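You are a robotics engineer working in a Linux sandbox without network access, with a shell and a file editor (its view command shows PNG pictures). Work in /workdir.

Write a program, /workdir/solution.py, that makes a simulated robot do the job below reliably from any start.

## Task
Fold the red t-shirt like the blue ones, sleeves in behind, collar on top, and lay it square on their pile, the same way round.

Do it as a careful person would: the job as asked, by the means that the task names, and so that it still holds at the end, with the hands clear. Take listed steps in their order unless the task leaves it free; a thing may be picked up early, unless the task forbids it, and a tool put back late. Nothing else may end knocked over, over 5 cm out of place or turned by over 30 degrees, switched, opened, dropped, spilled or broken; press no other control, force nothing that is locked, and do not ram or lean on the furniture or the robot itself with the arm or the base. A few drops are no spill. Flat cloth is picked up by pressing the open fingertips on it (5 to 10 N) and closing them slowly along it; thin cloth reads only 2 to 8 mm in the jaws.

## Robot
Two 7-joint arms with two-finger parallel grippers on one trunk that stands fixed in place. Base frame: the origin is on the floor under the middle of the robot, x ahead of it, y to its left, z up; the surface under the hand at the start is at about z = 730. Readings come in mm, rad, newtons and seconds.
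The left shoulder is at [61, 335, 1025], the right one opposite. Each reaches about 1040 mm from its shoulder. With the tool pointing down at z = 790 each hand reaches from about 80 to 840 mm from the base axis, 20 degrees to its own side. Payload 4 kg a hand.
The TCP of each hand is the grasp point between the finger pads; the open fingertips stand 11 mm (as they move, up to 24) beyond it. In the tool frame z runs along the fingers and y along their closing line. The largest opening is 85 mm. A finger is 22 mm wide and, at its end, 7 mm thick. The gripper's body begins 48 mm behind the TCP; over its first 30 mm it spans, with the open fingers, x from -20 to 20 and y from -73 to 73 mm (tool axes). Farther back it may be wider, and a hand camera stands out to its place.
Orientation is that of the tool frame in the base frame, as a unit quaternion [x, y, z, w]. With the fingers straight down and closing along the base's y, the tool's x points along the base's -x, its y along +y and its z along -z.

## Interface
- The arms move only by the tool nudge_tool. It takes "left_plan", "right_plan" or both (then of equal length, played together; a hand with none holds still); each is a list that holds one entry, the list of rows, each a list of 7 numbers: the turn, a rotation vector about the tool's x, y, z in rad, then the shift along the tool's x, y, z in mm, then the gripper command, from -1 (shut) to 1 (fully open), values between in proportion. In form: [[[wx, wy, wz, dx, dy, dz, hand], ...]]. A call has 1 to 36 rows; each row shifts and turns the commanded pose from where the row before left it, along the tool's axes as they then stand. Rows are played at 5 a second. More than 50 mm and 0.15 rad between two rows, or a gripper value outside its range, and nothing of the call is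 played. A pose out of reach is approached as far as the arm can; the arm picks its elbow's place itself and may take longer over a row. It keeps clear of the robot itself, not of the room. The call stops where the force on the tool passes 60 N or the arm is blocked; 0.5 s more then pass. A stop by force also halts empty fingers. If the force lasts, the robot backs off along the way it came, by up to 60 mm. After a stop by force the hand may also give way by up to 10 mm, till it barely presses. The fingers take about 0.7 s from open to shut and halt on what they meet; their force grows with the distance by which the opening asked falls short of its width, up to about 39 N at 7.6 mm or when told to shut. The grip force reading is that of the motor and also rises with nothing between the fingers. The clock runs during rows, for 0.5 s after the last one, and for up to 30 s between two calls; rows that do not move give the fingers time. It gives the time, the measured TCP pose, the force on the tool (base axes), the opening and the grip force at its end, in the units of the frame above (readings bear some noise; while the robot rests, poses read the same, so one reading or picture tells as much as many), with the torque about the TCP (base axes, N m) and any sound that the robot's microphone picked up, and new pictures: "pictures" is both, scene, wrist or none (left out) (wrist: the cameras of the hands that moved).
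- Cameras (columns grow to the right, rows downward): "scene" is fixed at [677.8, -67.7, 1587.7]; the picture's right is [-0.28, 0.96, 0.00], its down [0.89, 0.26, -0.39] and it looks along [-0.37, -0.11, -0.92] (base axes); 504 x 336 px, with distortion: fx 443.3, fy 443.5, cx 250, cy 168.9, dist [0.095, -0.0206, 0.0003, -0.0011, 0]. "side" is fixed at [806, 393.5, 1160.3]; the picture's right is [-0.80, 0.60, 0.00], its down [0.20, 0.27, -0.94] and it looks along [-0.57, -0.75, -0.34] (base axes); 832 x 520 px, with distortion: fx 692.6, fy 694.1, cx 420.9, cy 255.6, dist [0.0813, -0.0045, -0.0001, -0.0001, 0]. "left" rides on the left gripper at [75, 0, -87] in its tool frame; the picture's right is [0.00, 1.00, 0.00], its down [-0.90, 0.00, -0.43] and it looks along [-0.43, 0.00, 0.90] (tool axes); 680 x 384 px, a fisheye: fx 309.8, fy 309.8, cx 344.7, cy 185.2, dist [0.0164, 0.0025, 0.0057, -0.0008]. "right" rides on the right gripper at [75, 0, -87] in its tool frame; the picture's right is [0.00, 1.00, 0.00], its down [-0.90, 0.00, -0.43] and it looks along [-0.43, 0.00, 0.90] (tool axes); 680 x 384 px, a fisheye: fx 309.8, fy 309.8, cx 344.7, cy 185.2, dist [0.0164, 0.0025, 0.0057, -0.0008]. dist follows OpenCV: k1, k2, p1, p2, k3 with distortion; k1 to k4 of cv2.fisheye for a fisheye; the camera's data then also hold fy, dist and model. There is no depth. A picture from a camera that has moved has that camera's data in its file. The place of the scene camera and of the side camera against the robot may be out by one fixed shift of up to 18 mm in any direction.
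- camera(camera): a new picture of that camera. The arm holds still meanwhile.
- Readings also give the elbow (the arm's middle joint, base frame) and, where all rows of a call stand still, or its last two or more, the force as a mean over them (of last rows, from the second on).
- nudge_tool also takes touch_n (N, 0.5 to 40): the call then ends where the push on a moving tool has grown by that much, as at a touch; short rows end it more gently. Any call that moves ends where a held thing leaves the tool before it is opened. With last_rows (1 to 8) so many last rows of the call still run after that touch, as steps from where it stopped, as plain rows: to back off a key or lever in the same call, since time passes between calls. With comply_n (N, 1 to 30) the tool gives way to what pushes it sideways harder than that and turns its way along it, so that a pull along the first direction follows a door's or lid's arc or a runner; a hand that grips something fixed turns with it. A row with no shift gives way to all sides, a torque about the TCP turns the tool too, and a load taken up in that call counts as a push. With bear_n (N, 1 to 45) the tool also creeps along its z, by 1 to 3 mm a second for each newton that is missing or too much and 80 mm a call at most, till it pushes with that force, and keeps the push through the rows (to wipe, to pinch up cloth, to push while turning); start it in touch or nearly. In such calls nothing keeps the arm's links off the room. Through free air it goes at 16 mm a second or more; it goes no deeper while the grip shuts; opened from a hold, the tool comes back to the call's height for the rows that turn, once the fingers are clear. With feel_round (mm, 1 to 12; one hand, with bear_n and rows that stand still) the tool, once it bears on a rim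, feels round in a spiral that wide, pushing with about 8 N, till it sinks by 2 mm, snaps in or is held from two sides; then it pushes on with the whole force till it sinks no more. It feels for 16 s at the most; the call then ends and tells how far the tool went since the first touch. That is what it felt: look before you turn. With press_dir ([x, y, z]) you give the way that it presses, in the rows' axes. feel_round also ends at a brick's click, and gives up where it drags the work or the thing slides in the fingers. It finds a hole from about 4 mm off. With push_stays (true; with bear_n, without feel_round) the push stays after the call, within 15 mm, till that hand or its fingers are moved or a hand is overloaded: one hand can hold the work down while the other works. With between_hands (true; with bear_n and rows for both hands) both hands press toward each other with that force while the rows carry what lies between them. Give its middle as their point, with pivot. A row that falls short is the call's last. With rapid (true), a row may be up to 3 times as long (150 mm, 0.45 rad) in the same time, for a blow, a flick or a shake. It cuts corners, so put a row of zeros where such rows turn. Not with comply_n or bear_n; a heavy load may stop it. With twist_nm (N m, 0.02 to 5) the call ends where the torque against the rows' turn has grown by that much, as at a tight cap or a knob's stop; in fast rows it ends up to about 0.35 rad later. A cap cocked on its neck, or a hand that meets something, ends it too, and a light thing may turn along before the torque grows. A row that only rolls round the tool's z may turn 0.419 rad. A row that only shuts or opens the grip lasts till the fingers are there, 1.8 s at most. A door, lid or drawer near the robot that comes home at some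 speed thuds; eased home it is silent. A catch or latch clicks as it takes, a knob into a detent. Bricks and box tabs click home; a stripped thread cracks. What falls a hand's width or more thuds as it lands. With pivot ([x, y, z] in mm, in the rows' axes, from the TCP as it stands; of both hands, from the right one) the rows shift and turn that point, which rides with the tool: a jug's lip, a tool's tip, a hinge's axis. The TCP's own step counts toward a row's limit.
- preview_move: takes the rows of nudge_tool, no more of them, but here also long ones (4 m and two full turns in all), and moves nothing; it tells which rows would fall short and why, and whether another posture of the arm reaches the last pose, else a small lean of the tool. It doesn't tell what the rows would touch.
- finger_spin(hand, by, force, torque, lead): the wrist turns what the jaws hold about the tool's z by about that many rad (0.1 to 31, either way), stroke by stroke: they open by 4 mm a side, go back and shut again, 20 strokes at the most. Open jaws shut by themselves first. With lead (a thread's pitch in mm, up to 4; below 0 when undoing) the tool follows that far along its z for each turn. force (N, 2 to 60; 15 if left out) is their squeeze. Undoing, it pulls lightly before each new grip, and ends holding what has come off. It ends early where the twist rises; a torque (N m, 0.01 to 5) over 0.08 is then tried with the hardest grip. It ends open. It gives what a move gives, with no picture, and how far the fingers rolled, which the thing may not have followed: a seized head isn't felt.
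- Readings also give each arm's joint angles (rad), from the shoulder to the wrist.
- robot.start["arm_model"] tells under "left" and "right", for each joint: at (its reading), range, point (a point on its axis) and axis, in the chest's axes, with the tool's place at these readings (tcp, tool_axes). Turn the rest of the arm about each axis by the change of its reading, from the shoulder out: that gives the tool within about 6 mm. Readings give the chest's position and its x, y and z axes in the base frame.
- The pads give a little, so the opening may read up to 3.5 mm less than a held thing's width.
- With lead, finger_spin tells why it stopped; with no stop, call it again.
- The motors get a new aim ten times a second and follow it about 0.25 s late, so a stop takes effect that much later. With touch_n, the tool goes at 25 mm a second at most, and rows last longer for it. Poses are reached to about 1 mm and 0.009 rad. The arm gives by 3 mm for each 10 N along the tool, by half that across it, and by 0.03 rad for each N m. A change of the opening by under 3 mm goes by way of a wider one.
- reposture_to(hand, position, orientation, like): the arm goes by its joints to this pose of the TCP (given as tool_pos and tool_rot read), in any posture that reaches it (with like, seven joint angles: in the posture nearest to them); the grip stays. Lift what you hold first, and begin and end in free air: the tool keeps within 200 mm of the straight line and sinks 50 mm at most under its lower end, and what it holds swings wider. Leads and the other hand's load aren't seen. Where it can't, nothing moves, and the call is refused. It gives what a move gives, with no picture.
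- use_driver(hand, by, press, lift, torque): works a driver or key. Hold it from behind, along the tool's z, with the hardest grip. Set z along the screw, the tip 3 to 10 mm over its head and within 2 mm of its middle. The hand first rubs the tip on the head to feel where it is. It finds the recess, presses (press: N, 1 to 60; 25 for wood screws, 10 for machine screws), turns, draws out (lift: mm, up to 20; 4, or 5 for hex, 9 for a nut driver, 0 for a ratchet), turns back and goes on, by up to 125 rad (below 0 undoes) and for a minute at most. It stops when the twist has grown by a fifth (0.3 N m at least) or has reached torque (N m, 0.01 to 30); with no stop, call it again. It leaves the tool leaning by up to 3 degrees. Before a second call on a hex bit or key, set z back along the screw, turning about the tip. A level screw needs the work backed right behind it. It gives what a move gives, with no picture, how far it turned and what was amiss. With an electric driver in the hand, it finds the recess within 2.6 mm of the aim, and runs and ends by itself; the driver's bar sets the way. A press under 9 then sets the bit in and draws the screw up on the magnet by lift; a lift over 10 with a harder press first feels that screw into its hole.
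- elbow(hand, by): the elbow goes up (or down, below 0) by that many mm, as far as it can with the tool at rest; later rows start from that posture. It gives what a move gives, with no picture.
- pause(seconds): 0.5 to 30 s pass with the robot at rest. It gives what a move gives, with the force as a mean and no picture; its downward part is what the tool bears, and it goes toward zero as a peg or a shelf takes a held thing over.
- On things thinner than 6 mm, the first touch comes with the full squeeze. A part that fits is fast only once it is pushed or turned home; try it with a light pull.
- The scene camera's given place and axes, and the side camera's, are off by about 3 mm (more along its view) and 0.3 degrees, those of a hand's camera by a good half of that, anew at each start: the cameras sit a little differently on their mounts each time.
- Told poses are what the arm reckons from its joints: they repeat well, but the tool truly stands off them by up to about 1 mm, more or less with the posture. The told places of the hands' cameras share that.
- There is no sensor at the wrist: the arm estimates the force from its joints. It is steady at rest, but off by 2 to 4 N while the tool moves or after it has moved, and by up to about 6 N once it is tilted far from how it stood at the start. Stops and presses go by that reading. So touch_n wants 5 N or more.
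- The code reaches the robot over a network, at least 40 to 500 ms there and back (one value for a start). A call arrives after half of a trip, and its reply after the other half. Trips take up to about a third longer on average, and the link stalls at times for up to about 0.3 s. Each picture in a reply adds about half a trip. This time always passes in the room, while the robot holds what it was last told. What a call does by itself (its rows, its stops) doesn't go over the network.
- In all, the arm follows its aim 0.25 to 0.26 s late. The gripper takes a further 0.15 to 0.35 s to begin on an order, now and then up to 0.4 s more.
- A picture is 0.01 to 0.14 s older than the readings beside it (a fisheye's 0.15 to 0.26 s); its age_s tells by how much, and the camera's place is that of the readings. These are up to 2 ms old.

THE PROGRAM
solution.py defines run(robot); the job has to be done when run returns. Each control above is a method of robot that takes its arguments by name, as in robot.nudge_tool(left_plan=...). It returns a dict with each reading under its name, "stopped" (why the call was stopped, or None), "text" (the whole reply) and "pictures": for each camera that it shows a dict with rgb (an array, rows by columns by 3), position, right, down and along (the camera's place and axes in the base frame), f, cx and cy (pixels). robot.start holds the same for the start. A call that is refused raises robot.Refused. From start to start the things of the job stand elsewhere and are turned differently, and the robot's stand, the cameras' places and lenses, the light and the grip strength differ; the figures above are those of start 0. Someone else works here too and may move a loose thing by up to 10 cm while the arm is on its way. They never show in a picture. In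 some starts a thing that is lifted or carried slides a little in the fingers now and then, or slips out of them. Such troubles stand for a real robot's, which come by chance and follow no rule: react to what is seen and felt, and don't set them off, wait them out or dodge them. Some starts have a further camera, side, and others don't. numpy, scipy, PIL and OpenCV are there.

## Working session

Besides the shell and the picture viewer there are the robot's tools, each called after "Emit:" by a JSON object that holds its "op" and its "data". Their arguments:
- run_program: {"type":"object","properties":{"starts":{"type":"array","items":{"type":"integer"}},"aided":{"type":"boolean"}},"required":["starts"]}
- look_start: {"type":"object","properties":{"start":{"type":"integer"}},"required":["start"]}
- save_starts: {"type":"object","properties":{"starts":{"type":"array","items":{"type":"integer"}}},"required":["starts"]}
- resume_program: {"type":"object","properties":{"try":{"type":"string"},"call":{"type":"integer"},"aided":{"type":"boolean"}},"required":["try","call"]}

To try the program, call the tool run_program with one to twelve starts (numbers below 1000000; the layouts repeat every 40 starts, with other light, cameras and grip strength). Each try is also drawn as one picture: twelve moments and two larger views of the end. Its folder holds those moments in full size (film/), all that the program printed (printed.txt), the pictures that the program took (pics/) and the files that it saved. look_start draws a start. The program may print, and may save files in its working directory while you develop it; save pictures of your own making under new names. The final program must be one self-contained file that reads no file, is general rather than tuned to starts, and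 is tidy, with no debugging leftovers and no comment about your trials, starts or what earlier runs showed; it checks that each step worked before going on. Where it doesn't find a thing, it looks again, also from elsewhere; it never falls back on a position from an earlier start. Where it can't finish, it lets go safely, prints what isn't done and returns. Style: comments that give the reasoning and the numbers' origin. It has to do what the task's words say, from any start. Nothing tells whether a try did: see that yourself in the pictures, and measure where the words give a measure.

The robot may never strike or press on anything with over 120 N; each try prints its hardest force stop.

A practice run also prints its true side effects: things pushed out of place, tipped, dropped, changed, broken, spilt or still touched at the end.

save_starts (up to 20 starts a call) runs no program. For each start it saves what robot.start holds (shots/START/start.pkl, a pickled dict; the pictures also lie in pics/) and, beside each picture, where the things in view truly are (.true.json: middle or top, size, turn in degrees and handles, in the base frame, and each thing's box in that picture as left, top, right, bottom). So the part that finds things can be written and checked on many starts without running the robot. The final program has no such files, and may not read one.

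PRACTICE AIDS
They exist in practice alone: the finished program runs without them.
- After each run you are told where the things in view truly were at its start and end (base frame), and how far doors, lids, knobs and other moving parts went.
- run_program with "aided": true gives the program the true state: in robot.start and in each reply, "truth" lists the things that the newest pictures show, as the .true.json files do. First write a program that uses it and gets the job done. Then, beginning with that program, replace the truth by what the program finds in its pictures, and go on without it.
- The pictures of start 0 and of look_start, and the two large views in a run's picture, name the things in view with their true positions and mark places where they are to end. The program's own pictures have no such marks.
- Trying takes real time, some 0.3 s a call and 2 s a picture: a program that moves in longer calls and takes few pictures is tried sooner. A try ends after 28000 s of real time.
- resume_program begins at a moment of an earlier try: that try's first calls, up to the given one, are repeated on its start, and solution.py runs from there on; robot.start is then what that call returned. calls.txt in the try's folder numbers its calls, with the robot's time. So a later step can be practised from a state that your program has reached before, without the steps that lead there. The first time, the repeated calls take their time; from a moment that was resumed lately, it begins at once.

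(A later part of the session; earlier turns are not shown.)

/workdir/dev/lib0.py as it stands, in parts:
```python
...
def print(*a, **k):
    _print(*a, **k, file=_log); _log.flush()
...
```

```bash
cd /workdir && cat src/f_run.py; echo ------; cat dev/expH.py; echo ------; cat dev/expI.py; echo -----; cat dev/known.py dev/stop.py
```

```text
# ---------------------------------------------------------------------------------------------
# Choosing the step
# ---------------------------------------------------------------------------------------------
def folded(view, pile):
    """The box round the red shirt if it lies folded to the pile's width, print up, collar ahead; else None."""
    if view.red.sum() * CELL ** 2 < 120 ** 2:
        return None
    cloth = view.places[view.red]
    box = Box.around(cloth)
    # The steps leave the collar between the pile's direction and 60 degrees to the left.
    box = box._replace(way=box.way * np.sign((box.way / toward(25)).real))
    fills = len(cloth) * CELL ** 2 / (box.length * box.width)
    mark, shows = view.print_on(view.red)
    off = box.local(mark) - (box.length / 2 + PRINT)
    note("SEE box", box.middle, angle(box.way), box.length, box.width, "fills", round(float(fills), 3) * 100, "print off", off, shows * 100)  #DEV
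    square = fills > 0.84 and abs(box.width - pile.width) < 52 and -25 < angle(box.way) < 75
    return box if square and shows > 0.7 and abs(off.real) < 30 and abs(off.imag) < 22 else None


def misfit(packet, pile):
    """The most by which a corner of the folded shirt lies off the pile's, along or across it."""
    return np.abs(xy((packet.corners() - pile.corners()) / pile.way)).max()


def fitting_steps(bench, turn):
    """Look, and give the steps that fit what is seen, the best first, each with its arguments; None when done."""
    view, top = bench.survey()
    packet = folded(top, bench.pile)
    if packet and bench.pile.outside(packet.middle) < 0 and abs(packet.length - bench.pile.length) < 25:
        top.keep("onpile", [*bench.pile.corners()], packet.corners())  #DEV
        note("PACKET misfit", misfit(packet, bench.pile), (packet.corners() - bench.pile.corners()) / bench.pile.way)  #DEV
        if misfit(packet, bench.pile) < 18:
            yield None
        yield draw_square, packet
    box = folded(view, bench.pile)
    if box:
        view.keep("box", [], box.corners())  #DEV
        if box.length > bench.pile.length + 25:
            yield fold_across, view, box
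        elif box.length > bench.pile.length - 25:
            yield lay_on_pile, view, box

    rim = Rim(view)
    match, tips = rim.match(), tips_of(view)
    side = max((1, -1), key=lambda side: match.shows(side, "side", "sleeve", "shoulder"))
    corner = rim.hem_corner(match, side)
    shoulder = match.shoulder_hold(side)
    front = view.print_on(view.red, near=match.at(PRINT))[1]
    note("MATCH score", match.score, "way", angle(match.way), "side", side, "corner", 100 * bool(corner), "shoulder", shoulder, "front", front * 100, {e: int(100 * match.shows(side, e)) for e in ("hem", "side", "armpit", "cuff", "sleeve", "shoulder", "neck")})  #DEV
    view.keep("see", [match.at(PRINT), tips[0].at], match.at(POINTS)[match.gaps < 14])  #DEV
    flat = match.score > 75 and (match.shows(side, "armpit") > 0.5 or front > 0.4)
    if flat and shoulder and 15 < angle(match.way) < 150:
        if front > 0.2 and corner and match.shows(side, "shoulder") > 0.5:
            yield fold_lengthwise, view, match, corner, side
        # Where the hem corner doesn't lie flat, it is most likely the sharpest tip thereabouts.
        holds = [tip.within(20) for tip in tips if abs(tip.at - match.at(HEM_CORNER, side)) < 130]
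        if corner:
            holds = [on_one_level(bench, corner.at(HEM_CORNER + np.arange(18, 70, 5) - 26j, side), match.way)]
        if holds:
            span = min(abs(shoulder - HEM_CORNER) - 28, abs(match.at(shoulder, side) - holds[0]))
            yield turn_over, match.at(shoulder, side), ridge("right", holds[0], match.way), span
    # A true hem corner is the best to begin with. Mere tips are taken in turn, lest a bad one be tried for ever.
    starts = [(corner.at(HEM_CORNER + 17 - 17j, side), None)] if flat and corner else []
    starts += [(tip.within(12), tip.inward) for tip in tips[turn // 2 % 3:]]
    for at, way in starts:
        if lean_needed("right", at, 0) < 45 and at.real > bench.near + 20 and abs(bench.pile.outside(at)) > 30:
            yield open_out, spot("right", at, bench, way)
    raise Setback("no corner of the shirt is within reach")


def run(robot):
    arms = Arms(robot)
    DEV_T0[0] = arms.reading["time"]  #DEV
    try:
        bench = Bench(arms)
    except Setback as why:
        print(f"The shirt is not folded: {why}.")
        return
    taken, setbacks = [], 0
    for _ in range(STEPS):
        if arms.reading["time"] > DEV_T0[0] + DEV_T and not (taken and taken[-1] in (fold_across, lay_on_pile, draw_square)): break  #DEV
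        try:
            for choice in fitting_steps(bench, setbacks):
                if choice is None:
                    print("The red shirt lies folded on the pile.")
                    note("DONE")  #DEV
                    return
                # A step that has led nowhere four times running gives way to the next best.
                step, *arguments = choice
                if step is open_out or taken[-4:].count(step) < 4:
                    break
            if step in DEV_STOP: return  #DEV
            taken.append(step)
            note("STEP", step.__name__)  #DEV
            step(arms, bench, *arguments)
            setbacks = 0
        except Setback as why:
            setbacks += 1
            print(f"Trying again, since {why}.")
            note("SETBACK", why)  #DEV
            let_go(arms, bench)
    print("The red shirt does not lie folded on the pile: it did not come right in the steps allowed.")
STEPS = 12  #DEV
DEV_T0, DEV_T = [0], 180  #DEV
DEV_STOP = ()  #DEV
------
DEV_STOP = (open_out, turn_over, fold_lengthwise, fold_across, draw_square); STEPS = 2
def lay_on_pile(arms, bench, view, packet):
    pile, top = bench.pile, bench.pile_top
    line = pinch_both_edges(arms, view, packet, packet.length / 2 - 156, 17, packet.way, 50, lean=-10, tilt=14)
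    line.span += 14
    way = pile.way * line.way / packet.way
    own = packet.local(line.middle)
    end = pile.middle + pile.way * own
    rear = packet.length / 2 + own.real
    line.carry(top + rear + 35, end - pile.way * (rear - 10), top + rear + 35, way, 0)
    snap(arms, "hang")
    legs = []
    for back, height, lean in ((rear - 10, rear - 10, 0), (50, 95, 18), (0, 60, 28), (0, 25, 24)):
        leg = line.at(end - pile.way * back, top + height, way, lean * pile.way)
        leg["right"][LEAN] = abs(leg["right"][LEAN]) * outward("right", leg["right"][AT]) * toward(-6)
        legs.append({**leg, "step": LAYING if height > 30 else 15})
    arms.move(*legs[:3]); snap(arms, "down")
    arms.move(*legs[3:]); snap(arms, "low")
    arms.check_hold(*HANDS)
    arms.release(*HANDS)
    snap(arms, "laid")
------
def run(robot):
    arms = Arms(robot)
    arms.move({h: arms.pose(h, up=100) for h in HANDS})
    bench = Bench.__new__(Bench); bench.arms = arms
    bench.near, bench.back, bench.right, bench.left, bench.pile_top = 242.0, 946.0, -484.0, 508.0, 33.0
    bench.pile = pile = Box(485 - 275j, toward(5), 364.0, 277.0); top = 33.0
    arms.floor = lambda p: top + 10
    above = bench.pile_view(bench.look_over()[1::2], top + 25)
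    above.keep("laid", [*pile.corners()])
    own = pile.local(above.places[above.red])
    mark, shows = above.print_on(above.red)
    tips = own.real.max()
    side = own.imag[own.real > tips - 8]
    note("tips", tips, side.min(), side.max(), "print", pile.local(mark))
    centre = pile.local(mark).imag
    arms.pinch({h: ridge(h, pile.middle + pile.way * complex(tips - 42, centre + s * 108), pile.way) for h, s in zip(HANDS, (1, -1))}, width=40)
    line = Line(arms)
    end = pile.middle + pile.way * (pile.length / 2 - 42)
    arms.move(line.at(line.middle, top + 60), line.at(end - pile.way * 130, top + 180), step=LAYING)
    snap(arms, "peel")
    arms.move(line.at(end - pile.way * 10, top + 55), {**line.at(end + pile.way * 4, top + 18), "step": 14}, step=28)
    arms.check_hold(*HANDS)
    arms.release(*HANDS)
    snap(arms, "relaid")
    above = bench.pile_view(bench.look_over()[1::2], top + 25)
    above.keep("relaid", [*pile.corners()]); folded(above, pile)
    arms.move({"left": eye("left", pile.middle + 120j, 350) + pose(150j, -150, 0)})
    snap(arms, "end")
-----
KNOWN = {0: [[557, -108], [381, 320], [515, -469, -1]], 1: [[510, -159], [381, 320], [552, -473, -5]], 2: [[582, 78], [431, 470], [544, -311, 0]], 3: [[546, -11], [381, 420], [539, -388, 3]], 4: [[553, 100], [381, 520], [542, -266, -2]], 5: [[509, 85], [381, 520], [551, -299, 2]], 6: [[424, -351], [331, 70], [441, -712, -9]], 7: [[456, 30], [331, 470], [525, -317, 7]], 8: [[501, 31], [431, 470], [602, -303, -3]], 9: [[543, -49], [381, 370], [472, -406, 1]], 10: [[468, -209], [331, 270], [481, -516, -5]], 11: [[536, 109], [381, 520], [491, -278, 6]], 12: [[491, 78], [381, 520], [479, -264, -3]], 13: [[494, -59], [331, 370], [490, -420, -3]], 14: [[549, -368], [431, 70], [561, -710, -10]], 15: [[513,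 42], [331, 470], [438, -304, 0]], 16: [[553, 98], [381, 520], [560, -270, -6]], 17: [[474, -204], [381, 220], [531, -594, 1]], 18: [[515, 65], [331, 470], [416, -351, 1]], 19: [[489, -435], [381, 20], [470, -790, -3]], 20: [[439, -281], [331, 170], [401, -607, 1]], 21: [[461, -60], [381, 420], [505, -373, 4]], 22: [[538, 33], [431, 470], [572, -339, 4]], 23: [[434, 46], [331, 470], [438, -327, 8]], 24: [[537, -109], [381, 370], [478, -402, -6]], 25: [[516, -4], [331, 420], [409, -378, -1]], 26: [[574, -70], [381, 370], [570, -412, -5]], 27: [[448, -35], [331, 370], [464, -405, -6]], 28: [[416, -115], [331, 320], [435, -485, 1]], 29: [[569, 76], [431, 470], [519, -345, 1]], 30: [[519, -100], [331, 320], [459, -461, -2]], 31: [[582, -132], [381, 320], [487, -468, -5]], 32: [[544, -26], [381, 420], [499, -366, -5]], 33: [[469, 57], [381, 470], [534, -308, -2]], 34: [[633, 123], [481, 520], [697, -267, -3]], 35: [[586, 65], [431, 470], [534, -327, 6]], 36: [[537, -13], [331, 420], [489, -376, 7]], 37: [[609, 43], [431, 470], [611, -309, -8]], 38: [[444, -58], [331, 320], [481, -438, 2]], 39: [[579, -135], [381, 270], [487, -530, 6]]}
DEV_STOP = (open_out, turn_over, fold_lengthwise); STEPS = 5
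```

```bash
cd /workdir && cat tmp/dry.py; echo ------; cat tmp/s.py; echo ------; cat tmp/lg.py; echo -----; cat tmp/v.py; ls runs; nproc
```

```text
import os,sys,pickle,numpy as np,cv2
os.chdir('/workdir/tmp')
exec(open('/workdir/dev/known.py').read())
exec(open('/workdir/solution.py').read())
note=lambda *a:0
Arms.info=lambda s,t:0
View.keep=lambda *a,**k:0
def seg(a,b,n=7): return a+(b-a)*np.linspace(0,1,n)[:,None]
class Mock:
    class Refused(Exception): pass
    def __init__(s,i,B):
        s.start=pickle.load(open(f'/workdir/shots/{i}/start.pkl','rb')); s.r=dict(s.start); s.B=B; s.reset()
    def reset(s): s.m=dict(arm=999,wall=999,key=999,table=999,far=0,near=999,t=0,roll=0,lean=0,front=999)
    def body(s,h,p,R):
        tip=p+22*R[:,2]; sh=np.append(xy(SHOULDER[h]),1025)
        lean=np.degrees(np.arccos(np.clip(-R[2,2],-1,1)))*unit(complex(*R[:2,2]))
        e,w,f=arm_shape(h,complex(*tip[:2]),tip[2]-730,np.asarray(lean))
        s.m['far']=max(s.m['far'],np.linalg.norm(w)); s.m['front']=min(s.m['front'],(complex(*w[:2])/outward(h,complex(*tip[:2]))).real); s.m['lean']=max(s.m['lean'],abs(lean))
        pts=np.vstack([seg(sh,sh+e),seg(sh+e,sh+w),seg(sh+w,p-100*R[:,2]),[p+R@[75,0,-87],p+R@[0,55,-65],p+R@[0,-55,-65],tip]])
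        rad=np.r_[[60]*7,[50]*7,[45]*7,25,20,20,5]
        return pts,rad,sh+e
    def check(s,P):
        b={h:s.body(h,*P[h]) for h in HANDS}
        d=np.linalg.norm(b['left'][0][:,None]-b['right'][0],axis=-1)-b['left'][1][:,None]-b['right'][1]
        s.m['arm']=min(s.m['arm'],d.min())
        for pts,rad,_ in b.values():
            s.m['wall']=min(s.m['wall'],(pts[:,1]-rad-s.B.right).min(),(s.B.back-pts[:,0]-rad).min())
            s.m['table']=min(s.m['table'],(pts[:-1,2]-rad[:-1]-730-s.B.surface(pts[:-1,0]+1j*pts[:-1,1])).min())
            k=np.array([s.B.near+135,s.B.left+8,790]); s.m['key']=min(s.m['key'],(np.linalg.norm(pts-k,axis=1)-rad-30).min())
        return b
    def reposture_to(s,hand,position,orientation,like):
        s.r=dict(s.r); s.r[hand+'_tool_pos']=position; s.r[hand+'_tool_rot']=orientation; return s.r
    def nudge_tool(s,**k):
        r=dict(s.r); P={h:(np.array(r[h+'_tool_pos']),Rotation.from_quat(r[h+'_tool_rot']).as_matrix()) for h in HANDS}
        hs=[h for h in HANDS if h+'_plan' in k]; n=len(k[hs[0]+'_plan'][0]); assert 1<=n<=36
        for i in range(n):
            for h in hs:
                w=k[h+'_plan'][0][i]; p,R=P[h]
                assert np.linalg.norm(w[:3])<=.15 and np.linalg.norm(w[3:6])<=50 and abs(w[6])<=1,w
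                if np.linalg.norm(w[:3])>0.1489: s.m['roll']+=1
                P[h]=(p+R@w[3:6],R@Rotation.from_rotvec(w[:3]).as_matrix()); r[h+'_opening']=max(4,(w[6]+1)*42.5)
            b=s.check(P)
        for h in HANDS:
            r[h+'_tool_pos']=(P[h][0]-[0,0,12*('bear_n' in k and h in hs)]).tolist(); r[h+'_tool_rot']=Rotation.from_matrix(P[h][1]).as_quat().tolist(); r[h+'_elbow']=b[h][2].tolist()
        if n==4: r['right_ft_force']=[r['right_ft_force'][0]+1.5,r['right_ft_force'][1]+2,0]
        s.m['t']+=n*.2+.6+2*('bear_n' in k); r['pictures']={h:None for h in HANDS}; s.r=r; return r
def fake(B,poly):
    v=View.__new__(View); lo,hi=complex(B.near-60,B.right),complex(B.back,B.left+160)
    v.places=np.arange(hi.real,lo.real,-CELL)[:,None]+1j*np.arange(hi.imag,lo.imag,-CELL)
    m=np.zeros(v.places.shape,'u1'); cv2.fillPoly(m,[np.int32([[(hi.imag-z.imag)/2,(hi.real-z.real)/2] for z in poly])],1); v.red=m>0; v.seen=np.ones_like(v.red); v.print_on=lambda *a,**k:(0j,0)
    return v
SH=np.array([p for _,p in OUTLINE]); SH=np.r_[SH,SH.conj()[::-1]]
def layout(i):
    K=KNOWN[i]; B=Bench.__new__(Bench); B.near=K[1][0]-135.; B.back=B.near+700; B.left=K[1][1]-8.; B.right=K[1][1]-1005.
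    B.pile=Box(complex(*K[2][:2]),toward(K[2][2]),360.,277.); B.pile_top=31.
    k=complex(*K[1]); B.things=np.array([k-8j,k-65+35j,k+150+35j,k+200+50j,k+350+70j,k+450+70j])
    B.follow_pile=lambda *a:0; B.pile_view=lambda *a:0; B.find_things=lambda *a:0
    return B
def go(i):
    B=layout(i); R=Mock(i,B); A=Arms(R); B.arms=A; A.floor=B.floor; out=[]
    for h in HANDS: A.stand_upright(h,eye(h,740+1j*SHOULDER[h].imag,590))
    def stage(name,f):
        R.reset()
        try: f(); e=''
        except Setback as w:
            e=str(w); let_go(A,B)
        m=R.m; bad=e or m['arm']<25 or m['wall']<20 or m['key']<40 or m['table']<15 or m['far']>722 or m['front']<40 or m['roll']
        out.append(m['t'])
        if bad or '-v' in sys.argv: print(i,KNOWN[i][1],name,e,{k:round(float(v)) for k,v in m.items() if k!='near'})
    def survey():
        B.view=lambda p:None; B.survey()
    stage('survey',survey)
    views=[]
    def view(p):
        r=A.pose('right')[AT]
        if not views: v=fake(B,[r+500j,r+300j+80,r,r+300j-80])
        else:
            way=toward(90+50-90-0)*1j; way=toward(140); o=r+100-way*(HEM_CORNER); v=fake(B,o+way*SH)
        views.append(v); return v
    B.view=view
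    stage('open',lambda:open_out(A,B,spot('right',complex(*KNOWN[i][0])-40-120j,B,toward(i*37))))
    stage('survey',survey)
    M=Match(complex(B.near+272,B.left-65+95),1j,np.zeros(len(POINTS)))
    stage('turn',lambda:turn_over(A,B,M.at(M.shoulder_hold(-1),-1),ridge('right',M.at(HEM_CORNER+18-26j,-1),1j),557))
    stage('survey',survey)
    stage('pass',lambda:pass_on(A,B,complex(max(B.near+50,330)+480,B.left-130)))
    stage('survey',survey)
    stage('J',lambda:fold_lengthwise(A,B,fake(B,M.at(SH)),M,M,-1))
    stage('survey',survey)
    mid,way=place_for_strip(B,-1,280); S=Box(mid,way,675.,280.)
    if '-s' in sys.argv: print(i,KNOWN[i][1],np.round(mid-complex(B.near,B.left)),round(angle(way)))
    stage('cross',lambda:fold_across(A,B,fake(B,S.corners()[[0,1,3,2]]),S))
    stage('survey',survey)
    stage('draw',lambda:draw_square(A,B,B.pile._replace(middle=B.pile.middle+60j)))
    return out
if __name__=='__main__':
    ids=[int(a) for a in sys.argv[1:] if a[0]!='-'] or range(40)
    for i in ids: t=go(i)
    print(np.round(t))
------
import sys
exec(open('/workdir/tmp/v.py').read())
d=runs(int(sys.argv[1]))[0] if sys.argv[1].isdigit() else sys.argv[1]
k=int(sys.argv[2]) if len(sys.argv)>2 else 1
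crop=eval(sys.argv[3]) if len(sys.argv)>3 else (250,70,520,325)
ims=[]
for f in sorted(glob.glob(f'/workdir/runs/{d}/snap_*.png')):
    im=cv2.imread(f)
    if crop and im.shape[1]>800: x,y,w,h=crop; im=im[y:y+h,x:x+w]
    im=pad(im); cv2.putText(im,os.path.basename(f),(10,25),0,0.8,(255,255,0),2); ims.append(im)
ims+=(allt(d)[-k:] if k else [])
show(ims,3,600)
L=open(f'/workdir/runs/{d}/log.txt').read().split('\n')
i=next((i for i,l in enumerate(L) if l.startswith('STEP')),0)
print('\n'.join(l[:190] for l in L[i:] if 'MATCH' not in l and 'corner flat' not in l and 'truth' not in l and ' l19 ' not in l))
------
import sys,glob,re
n=int(sys.argv[1]); ids=sys.argv[2:]
for d in sorted(glob.glob(f'/workdir/runs/{n:03d}_*'),key=lambda p:int(re.search(r'start(\d+)',p).group(1))):
    if ids and re.search(r'start(\d+)',d).group(1) not in ids: continue
    out=[]; last=''; L=open(d+'/log.txt').read().split('\n'); m=''
    for i,l in enumerate(L):
        if l.startswith('  #'): last=l.split()[0]
        if l.startswith('MATCH'):
            w=l.split(); m=f"[s{w[2]} w{float(w[4]):.0f} sd{w[6]} c{float(w[8]):.0f} sh{'N' if w[10]=='None' else 'y'} f{float(w[12]):.0f}]"
        if l.startswith('depth'): m+='d'+l.split()[1]
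        if l.startswith('STEP'):
            nx=[x for x in L[i:] if x.startswith('  #')]
            o=re.findall(r' o([\d.]+)',nx[1]) if len(nx)>1 else ''
            out.append(f"\n   {last} {m} {l.split()[1]} {o}"); m=''
        if l.startswith('diagonal'):
            w=l.split(); out.append(f"diag(span{float(w[2]):.0f} s{w[4]} w{float(w[6]):.0f} sd{w[8]} off{float(w[11]):.0f} {'N' if w[13]=='None' else 'y'})")
        if l.startswith('SETBACK'): out.append('!'+last+l[7:60])
        if l.startswith(('PACKET','DONE')): out.append('\n   '+l[:150])
        if l.startswith('SEE') and float(l.split()[7])>80: out.append('\n      '+l[4:])
    print(d.split('/')[-1],' '.join(out))
-----
import sys,glob,os; sys.path.insert(0,'/workdir/tmp')
from mont import *
from geo import *
exec(open('/workdir/dev/known.py').read())
def pics(d,c='*'): return [f for f in sorted(glob.glob(f'/workdir/runs/{d}/pics/*_{c}.png')) if 'scene' not in f and 'side' not in f or c in('scene','side')]
def sid(d): return int(d.split('start')[1].split('_')[0])%40
def top(d,i=-1,c='*',res=2,z=732):
    f=pics(d,c)[i]; k=KNOWN[sid(d)][1]; b=dict(x0=k[0]-220,x1=k[0]+600,y0=k[1]-1000,y1=k[1]+120,res=res)
    im=grid(ortho(load(f),z=z,**b),**b); cv2.putText(im,d+' '+os.path.basename(f),(30,im.shape[0]-8),0,0.5,(255,255,0),1); return im
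def raw(d,i=-1,c='*'):
    f=pics(d,c)[i]; im=cv2.imread(f); cv2.putText(im,d+' '+os.path.basename(f),(30,im.shape[0]-8),0,0.6,(255,255,0),1); return im
def runs(n): return sorted([os.path.basename(p) for p in glob.glob(f'/workdir/runs/{n:03d}_*')],key=sid)
def show(ims,cols,w=None): mont(ims,cols,w or ims[0].shape[1],'/workdir/tmp/a.png')
def tops(d,name,scale=1.0,g=True):
    f=sorted(glob.glob(f'/workdir/runs/{d}/top_{name}_*.png'))
    if not f: return np.zeros((380,550,3),np.uint8)
    f=f[0]; x1,y1=map(int,f[:-4].split('_')[-2:]); im=cv2.imread(f); res=2/scale
    im=cv2.resize(im,None,fx=scale,fy=scale,interpolation=cv2.INTER_CUBIC if scale>1 else cv2.INTER_AREA)
    if g: grid(im,x0=x1-im.shape[0]*res+res,x1=x1,y0=y1-im.shape[1]*res+res,y1=y1,res=res)
    cv2.putText(im,d+' '+name,(30,im.shape[0]-8),0,0.5,(255,255,0),1); return im
def T(d,name,k=0,w=440,crop=None):
    f=sorted(glob.glob(f'/workdir/runs/{d}/top_[0-9][0-9]{name}_*.png'))
    if len(f)<=k: return np.zeros((int(w*760/1160),w,3),np.uint8)
    im=cv2.imread(f[k])
    im=cv2.resize(im,(w,int(w*760/1160)),interpolation=cv2.INTER_AREA if w<580 else cv2.INTER_CUBIC)
    cv2.putText(im,d[4:]+' '+os.path.basename(f[k]).split('_')[1],(4,im.shape[0]-5),0,0.45,(255,255,0),1); return im
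def seq(d,w=440):
    n=len(glob.glob(f'/workdir/runs/{d}/top_*.png')); return [T(d,'*',k,w) for k in range(n) if 'wide' not in sorted(glob.glob(f'/workdir/runs/{d}/top_*.png'))[k]]
def snaps(d,only=None):
    ims=[]
    for f in sorted(glob.glob(f'/workdir/runs/{d}/snap_*.png')):
        if only and not any(o in f for o in only): continue
        im=cv2.imread(f); im=cv2.resize(im,(832,520)); cv2.putText(im,os.path.basename(f),(10,25),0,0.8,(255,255,0),2); ims.append(im)
    return ims
def pad(im,w=832,h=520):
    k=min(w/im.shape[1],h/im.shape[0]); im=cv2.resize(im,None,fx=k,fy=k,interpolation=cv2.INTER_CUBIC); o=np.zeros((h,w,3),np.uint8); o[:im.shape[0],:im.shape[1]]=im[:h,:w]; return o
def TT(d,name,k=0):
    f=sorted(glob.glob(f'/workdir/runs/{d}/top_[0-9][0-9]{name}_*.png'))
    if len(f)<=k: return np.zeros((520,832,3),np.uint8)
    im=pad(cv2.imread(f[k])); cv2.putText(im,d[4:]+' '+os.path.basename(f[k]).split('_')[1],(4,im.shape[0]-8),0,0.8,(255,255,0),2); return im
def allt(d): 
    fs=[f for f in sorted(glob.glob(f'/workdir/runs/{d}/top_*.png')) if 'wide' not in f]; out=[]
    for f in fs:
        im=pad(cv2.imread(f)); cv2.putText(im,d[4:]+' '+os.path.basename(f).split('_')[1],(4,im.shape[0]-8),0,0.8,(255,255,0),2); out.append(im)
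    return out
002_start1
004_start3
005_start21
005_start3
005_start32
005_start9
006_start0
006_start14
006_start21
006_start3
006_start32
006_start34
006_start7
006_start9
007_start7
008_start0
009_start0
010_start0
011_start0
011_start1
012_start0
012_start1
012_start10
012_start12
012_start14
012_start17
012_start19
012_start2
012_start34
012_start4
012_start6
012_start8
013_start0
013_start10
013_start14
013_start17
013_start19
013_start20
013_start26
013_start34
013_start4
013_start6
013_start7
013_start8
014_start40
014_start42
014_start44
014_start46
014_start50
014_start54
014_start57
014_start59
014_start60
014_start66
014_start74
014_start77
015_start101
015_start102
015_start81
015_start83
015_start85
015_start89
015_start91
015_start92
015_start93
015_start95
015_start96
015_start98
016_start91
017_start91
018_start91
019_start91
020_start91
021_start91
022_start91
023_start91
024_start91
025_start91
026_start91
027_start91
028_start91
029_start91
2
```

```bash
cd /workdir && python3 tmp/s.py 29 2 && cat runs/029_start91/log.txt | cut -c1-200 | tail -30; ls runs/029_start91 runs/028_start91; cp tmp/a.png tmp/a29.png; python3 tmp/s.py 28 2 | tail -22
```

```text
  #1 nudge t=282.0 real=369 L(504,-140,283) r4 l24 o85.3 F2 sw8 R(523,-397,288) r4 l25 o85.3 F1 sw10 ey-329
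tips 148.2 -88.6 76.0 print (-43.8-18.3j)
  #6 nudge t=295.5 real=402 L(583,-177,45) r5 l6 o40.7 F3 sw37 R(602,-391,44) r5 l0 o40.3 F5 sw10 ey-358
  #7 nudge t=301.4 real=504 L(585,-179,45) r5 l6 o6.7 F9 sw36 R(603,-388,45) r5 l0 o7.6 F9 sw9 ey-356
  #8 nudge t=303.6 real=539 L(485,-168,205) r5 l0 o3.6 F2 sw37 R(502,-381,209) r5 l0 o6.3 F2 sw8 ey-344
   snap peel [[504, -136, 770], [538, -346, 771], [505, -363, 809], [532, -283, 799], [526, -248, 915]] 960.0
  #10 nudge t=306.4 real=582 L(619,-158,53) r5 l8 o3.6 F2 sw38 R(638,-368,52) r5 l0 o6.3 F2 sw9 ey-343
  #11 nudge t=308.4 real=600 L(620,-156,182) r5 l12 o36.8 F2 sw34 R(637,-369,181) r5 l0 o37.6 F1 sw9 ey-342
   snap relaid [[505, -136, 771], [539, -346, 770], [516, -364, 785], [534, -289, 784], [665, -237, 771]] 818.0
SEE box (500.4-275.9j) 8.6 352.3 302.9 fills 90.2 print off (20.3-3.6j) 100.0
   snap end [[505, -136, 771], [539, -346, 770], [516, -364, 785], [534, -289, 784], [665, -237, 771]] 818.0

  #1 nudge t=282.0 real=369 L(504,-140,283) r4 l24 o85.3 F2 sw8 R(523,-397,288) r4 l25 o85.3 F1 sw10 ey-329
  #2 nudge t=285.4 real=374 L(377,235,395) r-17 l19 o85.3 F2 sw29 R(523,-398,288) r4 l25 o85.3 F1 sw10 ey-329
  #3 repos t=287.8 real=376 L(377,235,394) r-17 l19 o85.3 F1 sw29 R(320,-282,393) r12 l19 o85.3 F2 sw4 ey-364
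  #4 nudge t=289.0 real=380 L(378,235,392) r-17 l19 o85.3 F1 sw30 R(320,-282,393) r12 l19 o85.3 F2 sw4 ey-363
     truth [[504, -135, 770], [539, -346, 771], [559, -244, 779], [528, -291, 780], [606, -264, 771]] 0.3 831.0
  #5 nudge t=291.8 real=387 L(707,231,393) r-9 l19 o85.3 F2 sw40 R(630,-279,390) r6 l19 o85.3 F2 sw5 ey-315
     truth [[504, -135, 770], [539, -346, 771], [559, -244, 779], [528, -291, 780], [606, -264, 771]] 0.3 831.0
tips 148.2 -88.6 76.0 print (-43.8-18.3j)
  #6 nudge t=295.5 real=402 L(583,-177,45) r5 l6 o40.7 F3 sw37 R(602,-391,44) r5 l0 o40.3 F5 sw10 ey-358
  #7 nudge t=301.4 real=504 L(585,-179,45) r5 l6 o6.7 F9 sw36 R(603,-388,45) r5 l0 o7.6 F9 sw9 ey-356
  #8 nudge t=303.6 real=539 L(485,-168,205) r5 l0 o3.6 F2 sw37 R(502,-381,209) r5 l0 o6.3 F2 sw8 ey-344
   snap peel [[504, -136, 770], [538, -346, 771], [505, -363, 809], [532, -283, 799], [526, -248, 915]] 960.0
  #10 nudge t=306.4 real=582 L(619,-158,53) r5 l8 o3.6 F2 sw38 R(638,-368,52) r5 l0 o6.3 F2 sw9 ey-343
  #11 nudge t=308.4 real=600 L(620,-156,182) r5 l12 o36.8 F2 sw34 R(637,-369,181) r5 l0 o37.6 F1 sw9 ey-342
   snap relaid [[505, -136, 771], [539, -346, 770], [516, -364, 785], [534, -289, 784], [665, -237, 771]] 818.0
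  #13 nudge t=311.6 real=606 L(378,235,392) r-17 l19 o85.3 F1 sw68 R(638,-369,181) r5 l0 o37.6 F2 sw8 ey-343
  #14 repos t=314.1 real=608 L(378,235,393) r-18 l19 o85.3 F2 sw2 R(638,-369,181) r5 l0 o37.6 F1 sw8 ey-343
  #15 repos t=317.7 real=612 L(378,235,393) r-18 l19 o85.3 F3 sw2 R(320,-282,393) r12 l19 o37.6 F2 sw19 ey-347
  #16 nudge t=319.4 real=616 L(378,235,392) r-17 l19 o85.3 F1 sw2 R(321,-282,393) r12 l19 o85.3 F2 sw19 ey-347
     truth [[505, -136, 771], [539, -346, 770], [516, -364, 785], [534, -289, 784], [665, -237, 771]] 0.3 818.0
  #17 nudge t=322.1 real=622 L(707,230,393) r-10 l19 o85.3 F2 sw6 R(630,-280,392) r6 l19 o85.3 F2 sw5 ey-325
     truth [[505, -136, 771], [539, -346, 770], [516, -364, 785], [534, -289, 784], [665, -237, 771]] 0.3 818.0
SEE box (500.4-275.9j) 8.6 352.3 302.9 fills 90.2 print off (20.3-3.6j) 100.0
  #18 nudge t=325.3 real=626 L(463,21,73) r-49 l19 o85.3 F3 sw30 R(630,-280,392) r6 l19 o85.3 F3 sw5 ey-325
   snap end [[505, -136, 771], [539, -346, 770], [516, -364, 785], [534, -289, 784], [665, -237, 771]] 818.0
runs/028_start91:
calls.txt
film
film.png
log.txt
pics
printed.txt
snap_01_hang.png
snap_02_down.png
snap_03_low.png
snap_04_laid.png
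solution.py
top_01wide_1120_800.png
top_02box_944_669.png
top_03see_944_669.png

runs/029_start91:
calls.txt
film
film.png
log.txt
pics
printed.txt
snap_01_peel.png
snap_02_relaid.png
snap_03_end.png
solution.py
top_01laid_825_65.png
top_02relaid_825_65.png
STEP lay_on_pile
  #13 nudge t=261.1 real=72 L(440,226,15) r43 l17 o50.4 F2 sw45 R(610,43,16) r43 l14 o50.4 F1 sw18 ey-160
  #14 nudge t=266.2 real=164 L(445,221,11) r43 l17 o8.4 F10 sw49 R(606,50,12) r43 l15 o14.5 F12 sw20 ey-159
  #15 nudge t=271.5 real=237 L(299,-162,271) r4 l0 o6.7 F7 sw23 R(320,-403,277) r5 l1 o12.4 F6 sw8 ey-336
   snap hang [[345, -154, 909], [332, -363, 927], [347, -256, 961], [319, -309, 975], [392, -278, 922]] 1033.0
  #17 nudge t=274.9 real=290 L(500,-148,96) r4 l28 o6.7 F10 sw22 R(522,-394,94) r5 l28 o12.4 F7 sw14 ey-335
   snap down [[505, -136, 770], [535, -347, 771], [555, -245, 795], [527, -293, 799], [603, -264, 771]] 864.0
  #19 nudge t=276.3 real=317 L(502,-146,62) r4 l24 o6.7 F9 sw15 R(523,-393,60) r4 l24 o12.4 F9 sw9 ey-344
   snap low [[505, -135, 770], [538, -346, 770], [557, -244, 780], [529, -290, 778], [606, -264, 771]] 828.0
  #21 nudge t=280.0 real=375 L(503,-140,183) r4 l24 o47.2 F1 sw11 R(523,-398,189) r4 l25 o47.2 F2 sw20 ey-324
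   snap laid [[504, -135, 770], [539, -346, 771], [559, -244, 779], [528, -291, 780], [606, -264, 771]] 831.0
pile (483.2-275.9j) 4.4
SEE box (472.1-280.9j) 96.9 320.1 318.5 fills 87.8 print off (61.8+29j) 100.0
SEE box (472.4-292.8j) 5.8 320.7 315.7 fills 89.5 print off (50.8-2.7j) 98.8
```

View /workdir/tmp/a29.png

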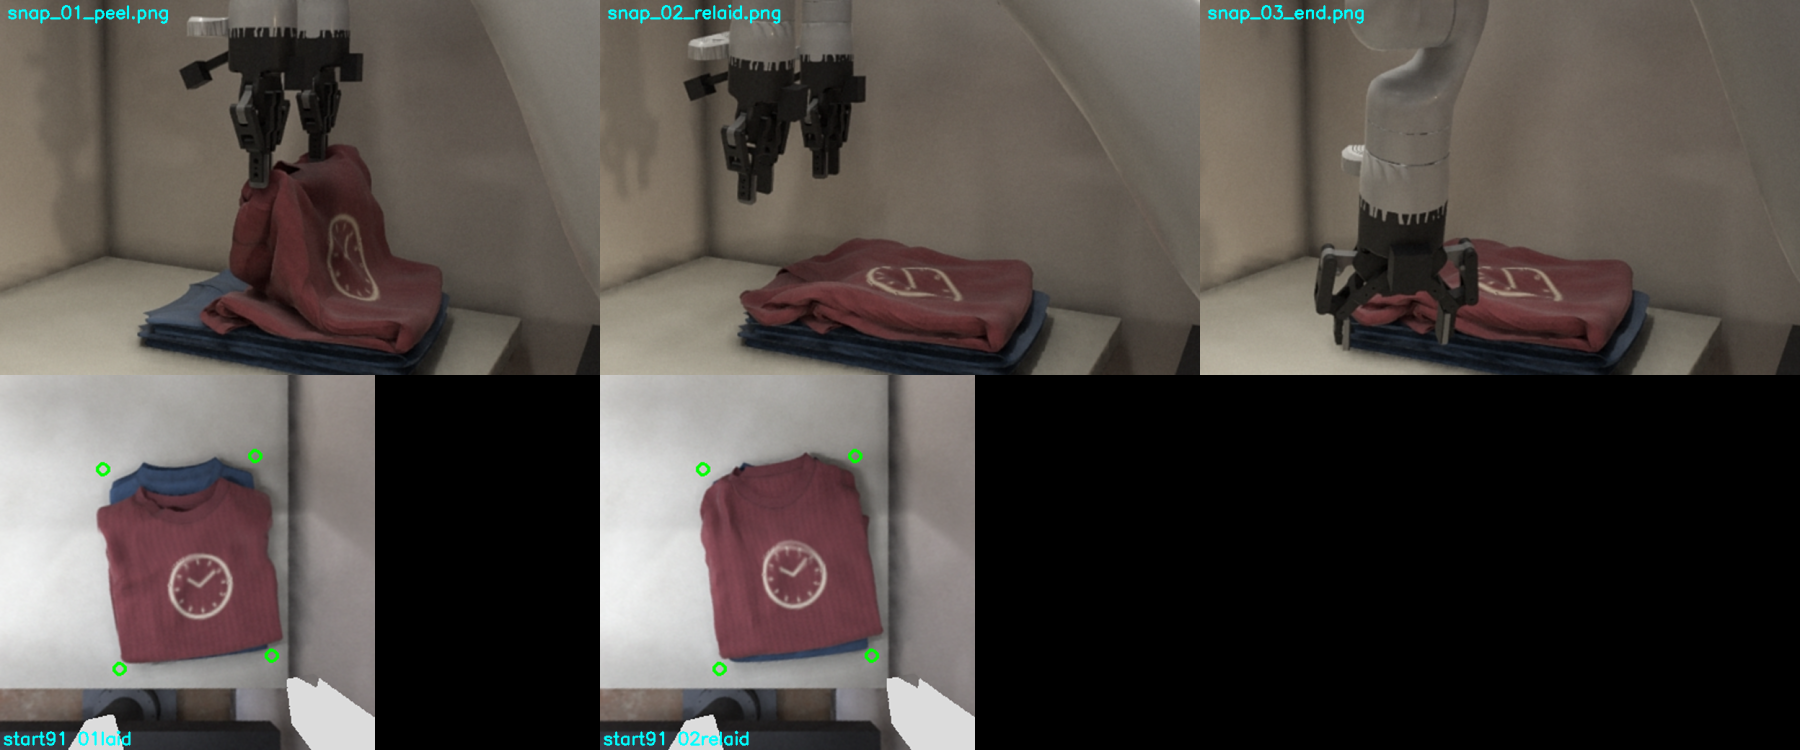

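View /workdir/tmp/a.png

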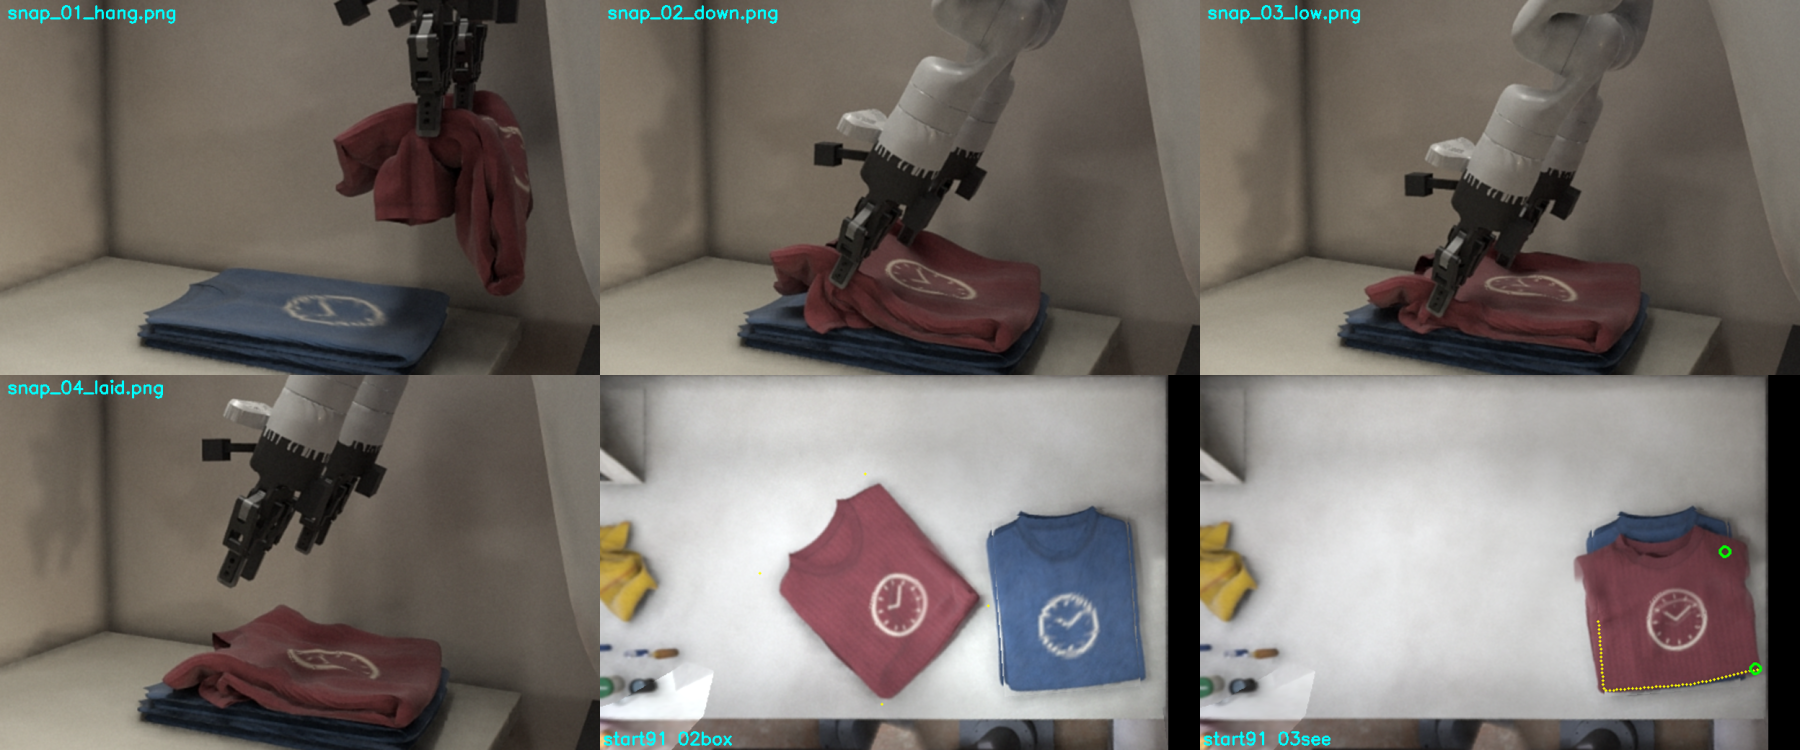

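```bash
cd /workdir && grep -n "elbow(" dev/*.py | head -3; grep -h TIGHT runs/02[0-8]_start91/log.txt runs/01[6-9]_start91/log.txt | cut -c1-30 | head -30; cat > tmp/p1.py <<'E'
import cv2,numpy as np,glob
def load(f):
    im=cv2.imread(f).astype(float)[...,::-1]+1; x1,y1=map(int,f[:-4].split('_')[-2:])
    P=(x1-2*np.arange(im.shape[0]))[:,None]+1j*(y1-2*np.arange(im.shape[1]))
    r=np.log(im[...,0]/im[...,1]); b=np.log(im[...,2]/im[...,1])
    return P,(r>0.27)&(b>-0.03),(r<-0.05)&(b-r>0.27)
for f,col,mid,w in (('runs/029_start91/top_01laid_825_65.png',1,485-275j,5),('runs/029_start91/top_02relaid_825_65.png',1,500-276j,8),('runs/028_start91/top_02box_944_669.png',2,485-275j,5)):
    L=load(f); m=cv2.morphologyEx(L[col].astype('u1'),cv2.MORPH_OPEN,np.ones((3,3)))>0; o=(L[0][m]-mid)/np.exp(1j*np.radians(w)); o=o[(abs(o.real)<220)&(abs(o.imag)<200)]
    print(f); print(' front',[(y,int(o.real[abs(o.imag-y)<2].max())) for y in range(130,-131,-13)])
    print(' rear',[int(o.real[abs(o.imag-y)<2].min()) for y in range(130,-131,-26)])
    print(' sides',[(x,int(o.imag[abs(o.real-x)<2].max()),int(o.imag[abs(o.real-x)<2].min())) for x in range(110,-161,-30)])
E
python3 tmp/p1.py; grep SEE runs/028_start91/log.txt | head -2
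```

```text
runs/029_start91/top_01laid_825_65.png
 front [(130, 115), (117, 118), (104, 123), (91, 128), (78, 139), (65, 138), (52, 133), (39, 128), (26, 124), (13, 121), (0, 122), (-13, 123), (-26, 124), (-39, 127), (-52, 133), (-65, 144), (-78, 145), (-91, 138), (-104, 133), (-117, 126), (-130, 123)]
 rear [-167, -171, -171, -172, -172, -170, -169, -167, -165, -161, -157]
 sides [(110, 151, -152), (80, 155, -157), (50, 142, -153), (20, 142, -146), (-10, 143, -149), (-40, 143, -155), (-70, 140, -154), (-100, 139, -155), (-130, 135, -157), (-160, 134, -122)]
runs/029_start91/top_02relaid_825_65.png
 front [(130, 136), (117, 144), (104, 152), (91, 157), (78, 165), (65, 165), (52, 167), (39, 166), (26, 166), (13, 166), (0, 166), (-13, 166), (-26, 167), (-39, 171), (-52, 175), (-65, 169), (-78, 161), (-91, 152), (-104, 150), (-117, 138), (-130, 134)]
 rear [-170, -171, -169, -173, -175, -174, -174, -174, -171, -169, -166]
 sides [(110, 143, -135), (80, 143, -139), (50, 151, -151), (20, 147, -145), (-10, 145, -143), (-40, 146, -146), (-70, 146, -146), (-100, 148, -146), (-130, 148, -146), (-160, 146, -148)]
runs/028_start91/top_02box_944_669.png
 front [(130, 154), (117, 161), (104, 164), (91, 169), (78, 178), (65, 185), (52, 180), (39, 177), (26, 174), (13, 172), (0, 171), (-13, 172), (-26, 173), (-39, 176), (-52, 179), (-65, 183), (-78, 183), (-91, 167), (-104, 162), (-117, 157), (-130, 152)]
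 rear [-158, -172, -174, -175, -175, -175, -174, -174, -172, -170, -169]
 sides [(110, 147, -146), (80, 145, -145), (50, 144, -146), (20, 142, -146), (-10, 131, -145), (-40, 132, -145), (-70, 132, -144), (-100, 133, -146), (-130, 143, -147), (-160, 128, -148)]
SEE box (499.6-25j) 0.0 408.0 178.0 fills 43.1 print off (-468.6+25j) 0.0
SEE box (508.6+112.7j) 43.0 364.3 294.1 fills 89.4 print off (-3.4-15.2j) 100.0
```

```bash
cd /workdir && for d in runs/015_*; do python3 - $d <<'E'
import sys
L=open(sys.argv[1]+'/log.txt').read().split('\n'); out=''
for l in L:
    if l.startswith('STEP'): out+='\n   '+l.split()[1][:6]
    if 'TIGHT' in l: w=l.split(); out+=f" {float(w[1]):.0f}:{float(w[2])/10:.1f}"
    if l.startswith('SEE') and float(l.split()[7])>80: out+=' => '+' '.join(l.split()[4:8])
print(sys.argv[1],'\n'.join(x for x in out.split('\n') if ':' in x))
E
done; grep -n "tighten" dev/exp*.py | head; grep -rn '"elbow"\|\.elbow' dev | head -3
```

```text
runs/015_start101    open_o 532:7.2 537:7.9 542:8.3 547:8.4 552:9.4 557:10.2 562:12.2
runs/015_start102 
runs/015_start81    open_o 545:0.8 550:1.0 555:1.9 560:1.4 565:2.5 570:3.2 575:3.2 580:3.5 585:4.0 590:5.1 => 380.0 250.0 fills 82.2
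runs/015_start83    open_o 546:0.3 551:0.9 556:2.4 561:2.8 566:2.2 571:2.9 576:2.9 581:4.3 586:4.9 => 396.0 214.0 fills 86.3
   fold_l 549:-0.4 554:0.7 559:0.4 564:0.6 569:0.2 574:0.3 579:0.5 584:0.1 589:0.5 594:0.1 599:0.7 604:1.1 609:1.4 => 679.0 289.2 fills 88.7
   fold_a 226:-0.1 231:0.9 236:0.6 241:1.1 246:1.5 251:1.5 256:1.3 261:1.9 266:3.0 271:3.5 276:2.7 281:3.4 286:4.0 => 397.4 396.9 fills 83.1 => 419.9 404.2 fills 82.0
runs/015_start85 
runs/015_start89    open_o 549:3.9 554:4.7 559:5.2 564:5.5 569:6.5 574:7.2 579:7.8 584:8.3
   turn_o 542:1.2 547:1.6 552:1.8 557:0.8 562:1.2 567:0.7 572:1.1 577:1.5 582:2.4 587:2.4 592:3.5 597:4.1 602:4.3 => 404.0 254.0 fills 86.4
runs/015_start91    open_o 547:1.9 552:1.7 557:2.3 562:2.5 567:2.5 572:2.6 577:3.6 582:4.3 587:6.2 => 398.2 217.6 fills 81.7
   fold_l 553:1.1 558:2.1 563:1.2 568:1.6 573:1.6 578:2.2 583:1.6 588:2.4 593:1.7 598:3.0 603:2.3 608:4.0 613:4.0 => 687.3 296.3 fills 92.9
   fold_a 238:-0.5 243:-0.3 248:0.8 253:1.1 258:2.1 263:2.0 268:2.8 273:2.6 278:4.2
runs/015_start92    open_o 549:2.3 554:3.2 559:4.0 564:3.9 569:4.2 574:4.8 579:6.5 => 388.0 220.0 fills 84.9
   fold_l 563:1.0 568:2.0 573:1.6 578:1.8 583:1.5 588:1.7 593:1.2 598:1.2 603:1.3 608:1.8 613:2.9 618:2.9 623:3.5 => 690.1 304.1 fills 89.7
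   fold_a 240:2.0 245:2.2 250:2.1 255:2.6 260:2.4 265:3.6 270:4.2 275:4.5 280:4.9 285:5.7 290:7.0 => 386.6 362.6 fills 85.7 => 399.0 367.9 fills 82.1
runs/015_start93    open_o 548:1.4 553:2.4 558:2.9 563:3.8 568:3.4 573:2.9 578:3.6 583:4.1 588:5.0 593:5.8 => 398.0 240.0 fills 84.3
   fold_l 532:0.1 536:0.2 542:0.1 546:0.2 552:0.5 556:0.3 562:0.2 566:-0.4 572:-0.2 576:-0.1 582:-0.2 586:0.0 592:-0.2 => 683.9 285.7 fills 89.9
   fold_a 221:-0.4 226:-0.6 231:-0.7 236:-0.6 241:-1.0 246:-0.1 251:0.2 256:0.5 261:-0.0 266:1.1 271:1.5 276:2.6 281:4.2 => 396.8 386.6 fills 82.9
runs/015_start95    open_o 548:2.5 553:1.6 558:2.4 563:2.5 568:3.6 573:3.9 578:4.8 583:4.5 588:4.4 593:4.5 598:4.8 603:6.3 => 390.0 280.0 fills 86.9
   fold_l 514:-0.4 519:-0.0 524:0.6 529:-0.2 534:-0.3 539:0.2 544:0.7 549:0.3 554:0.7 559:1.0 564:1.4 569:1.1 574:1.5 => 673.2 327.5 fills 84.1
runs/015_start96    open_o 546:1.9 551:1.9 556:2.8 561:3.7 566:4.1 571:4.7 576:5.6 581:6.8 => 384.0 238.0 fills 80.2
   fold_l 539:1.0 544:1.5 549:1.5 554:1.4 559:2.1 564:1.1 569:2.2 574:1.6 579:1.4 584:2.6 589:2.4 594:2.4 599:2.4 => 674.0 298.4 fills 90.6
   fold_a 239:-0.1 244:-0.4 249:-0.6 254:0.0 259:1.0 264:0.5 269:1.0 274:1.8 279:2.8 284:2.8 289:4.8 => 383.0 382.6 fills 85.1 => 404.4 387.7 fills 83.2
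runs/015_start98    open_o 547:0.4 552:0.4 557:1.8 562:1.7 567:2.0 572:2.7 577:3.2 582:3.9 587:4.6 => 384.0 202.0 fills 91.6
   fold_l 566:1.2 571:1.7 576:1.9 581:1.8 586:1.5 591:2.4 596:1.5 601:2.1 606:2.2 611:2.4 616:2.1 621:2.6 626:3.7 => 679.1 297.8 fills 91.3
   fold_a 233:0.2 238:0.6 243:0.7 248:0.3 253:0.7 258:1.9 263:2.0 268:2.6 273:3.2 278:4.0 283:4.9
dev/e7.py:25:    A.call("elbow", hand="right", by=-30); rep("elbow down")
dev/e7.py:26:    A.call("elbow", hand="right", by=200); rep("elbow up")
dev/e7.py:27:    A.call("elbow", hand="left", by=200); rep("elbow up")
```

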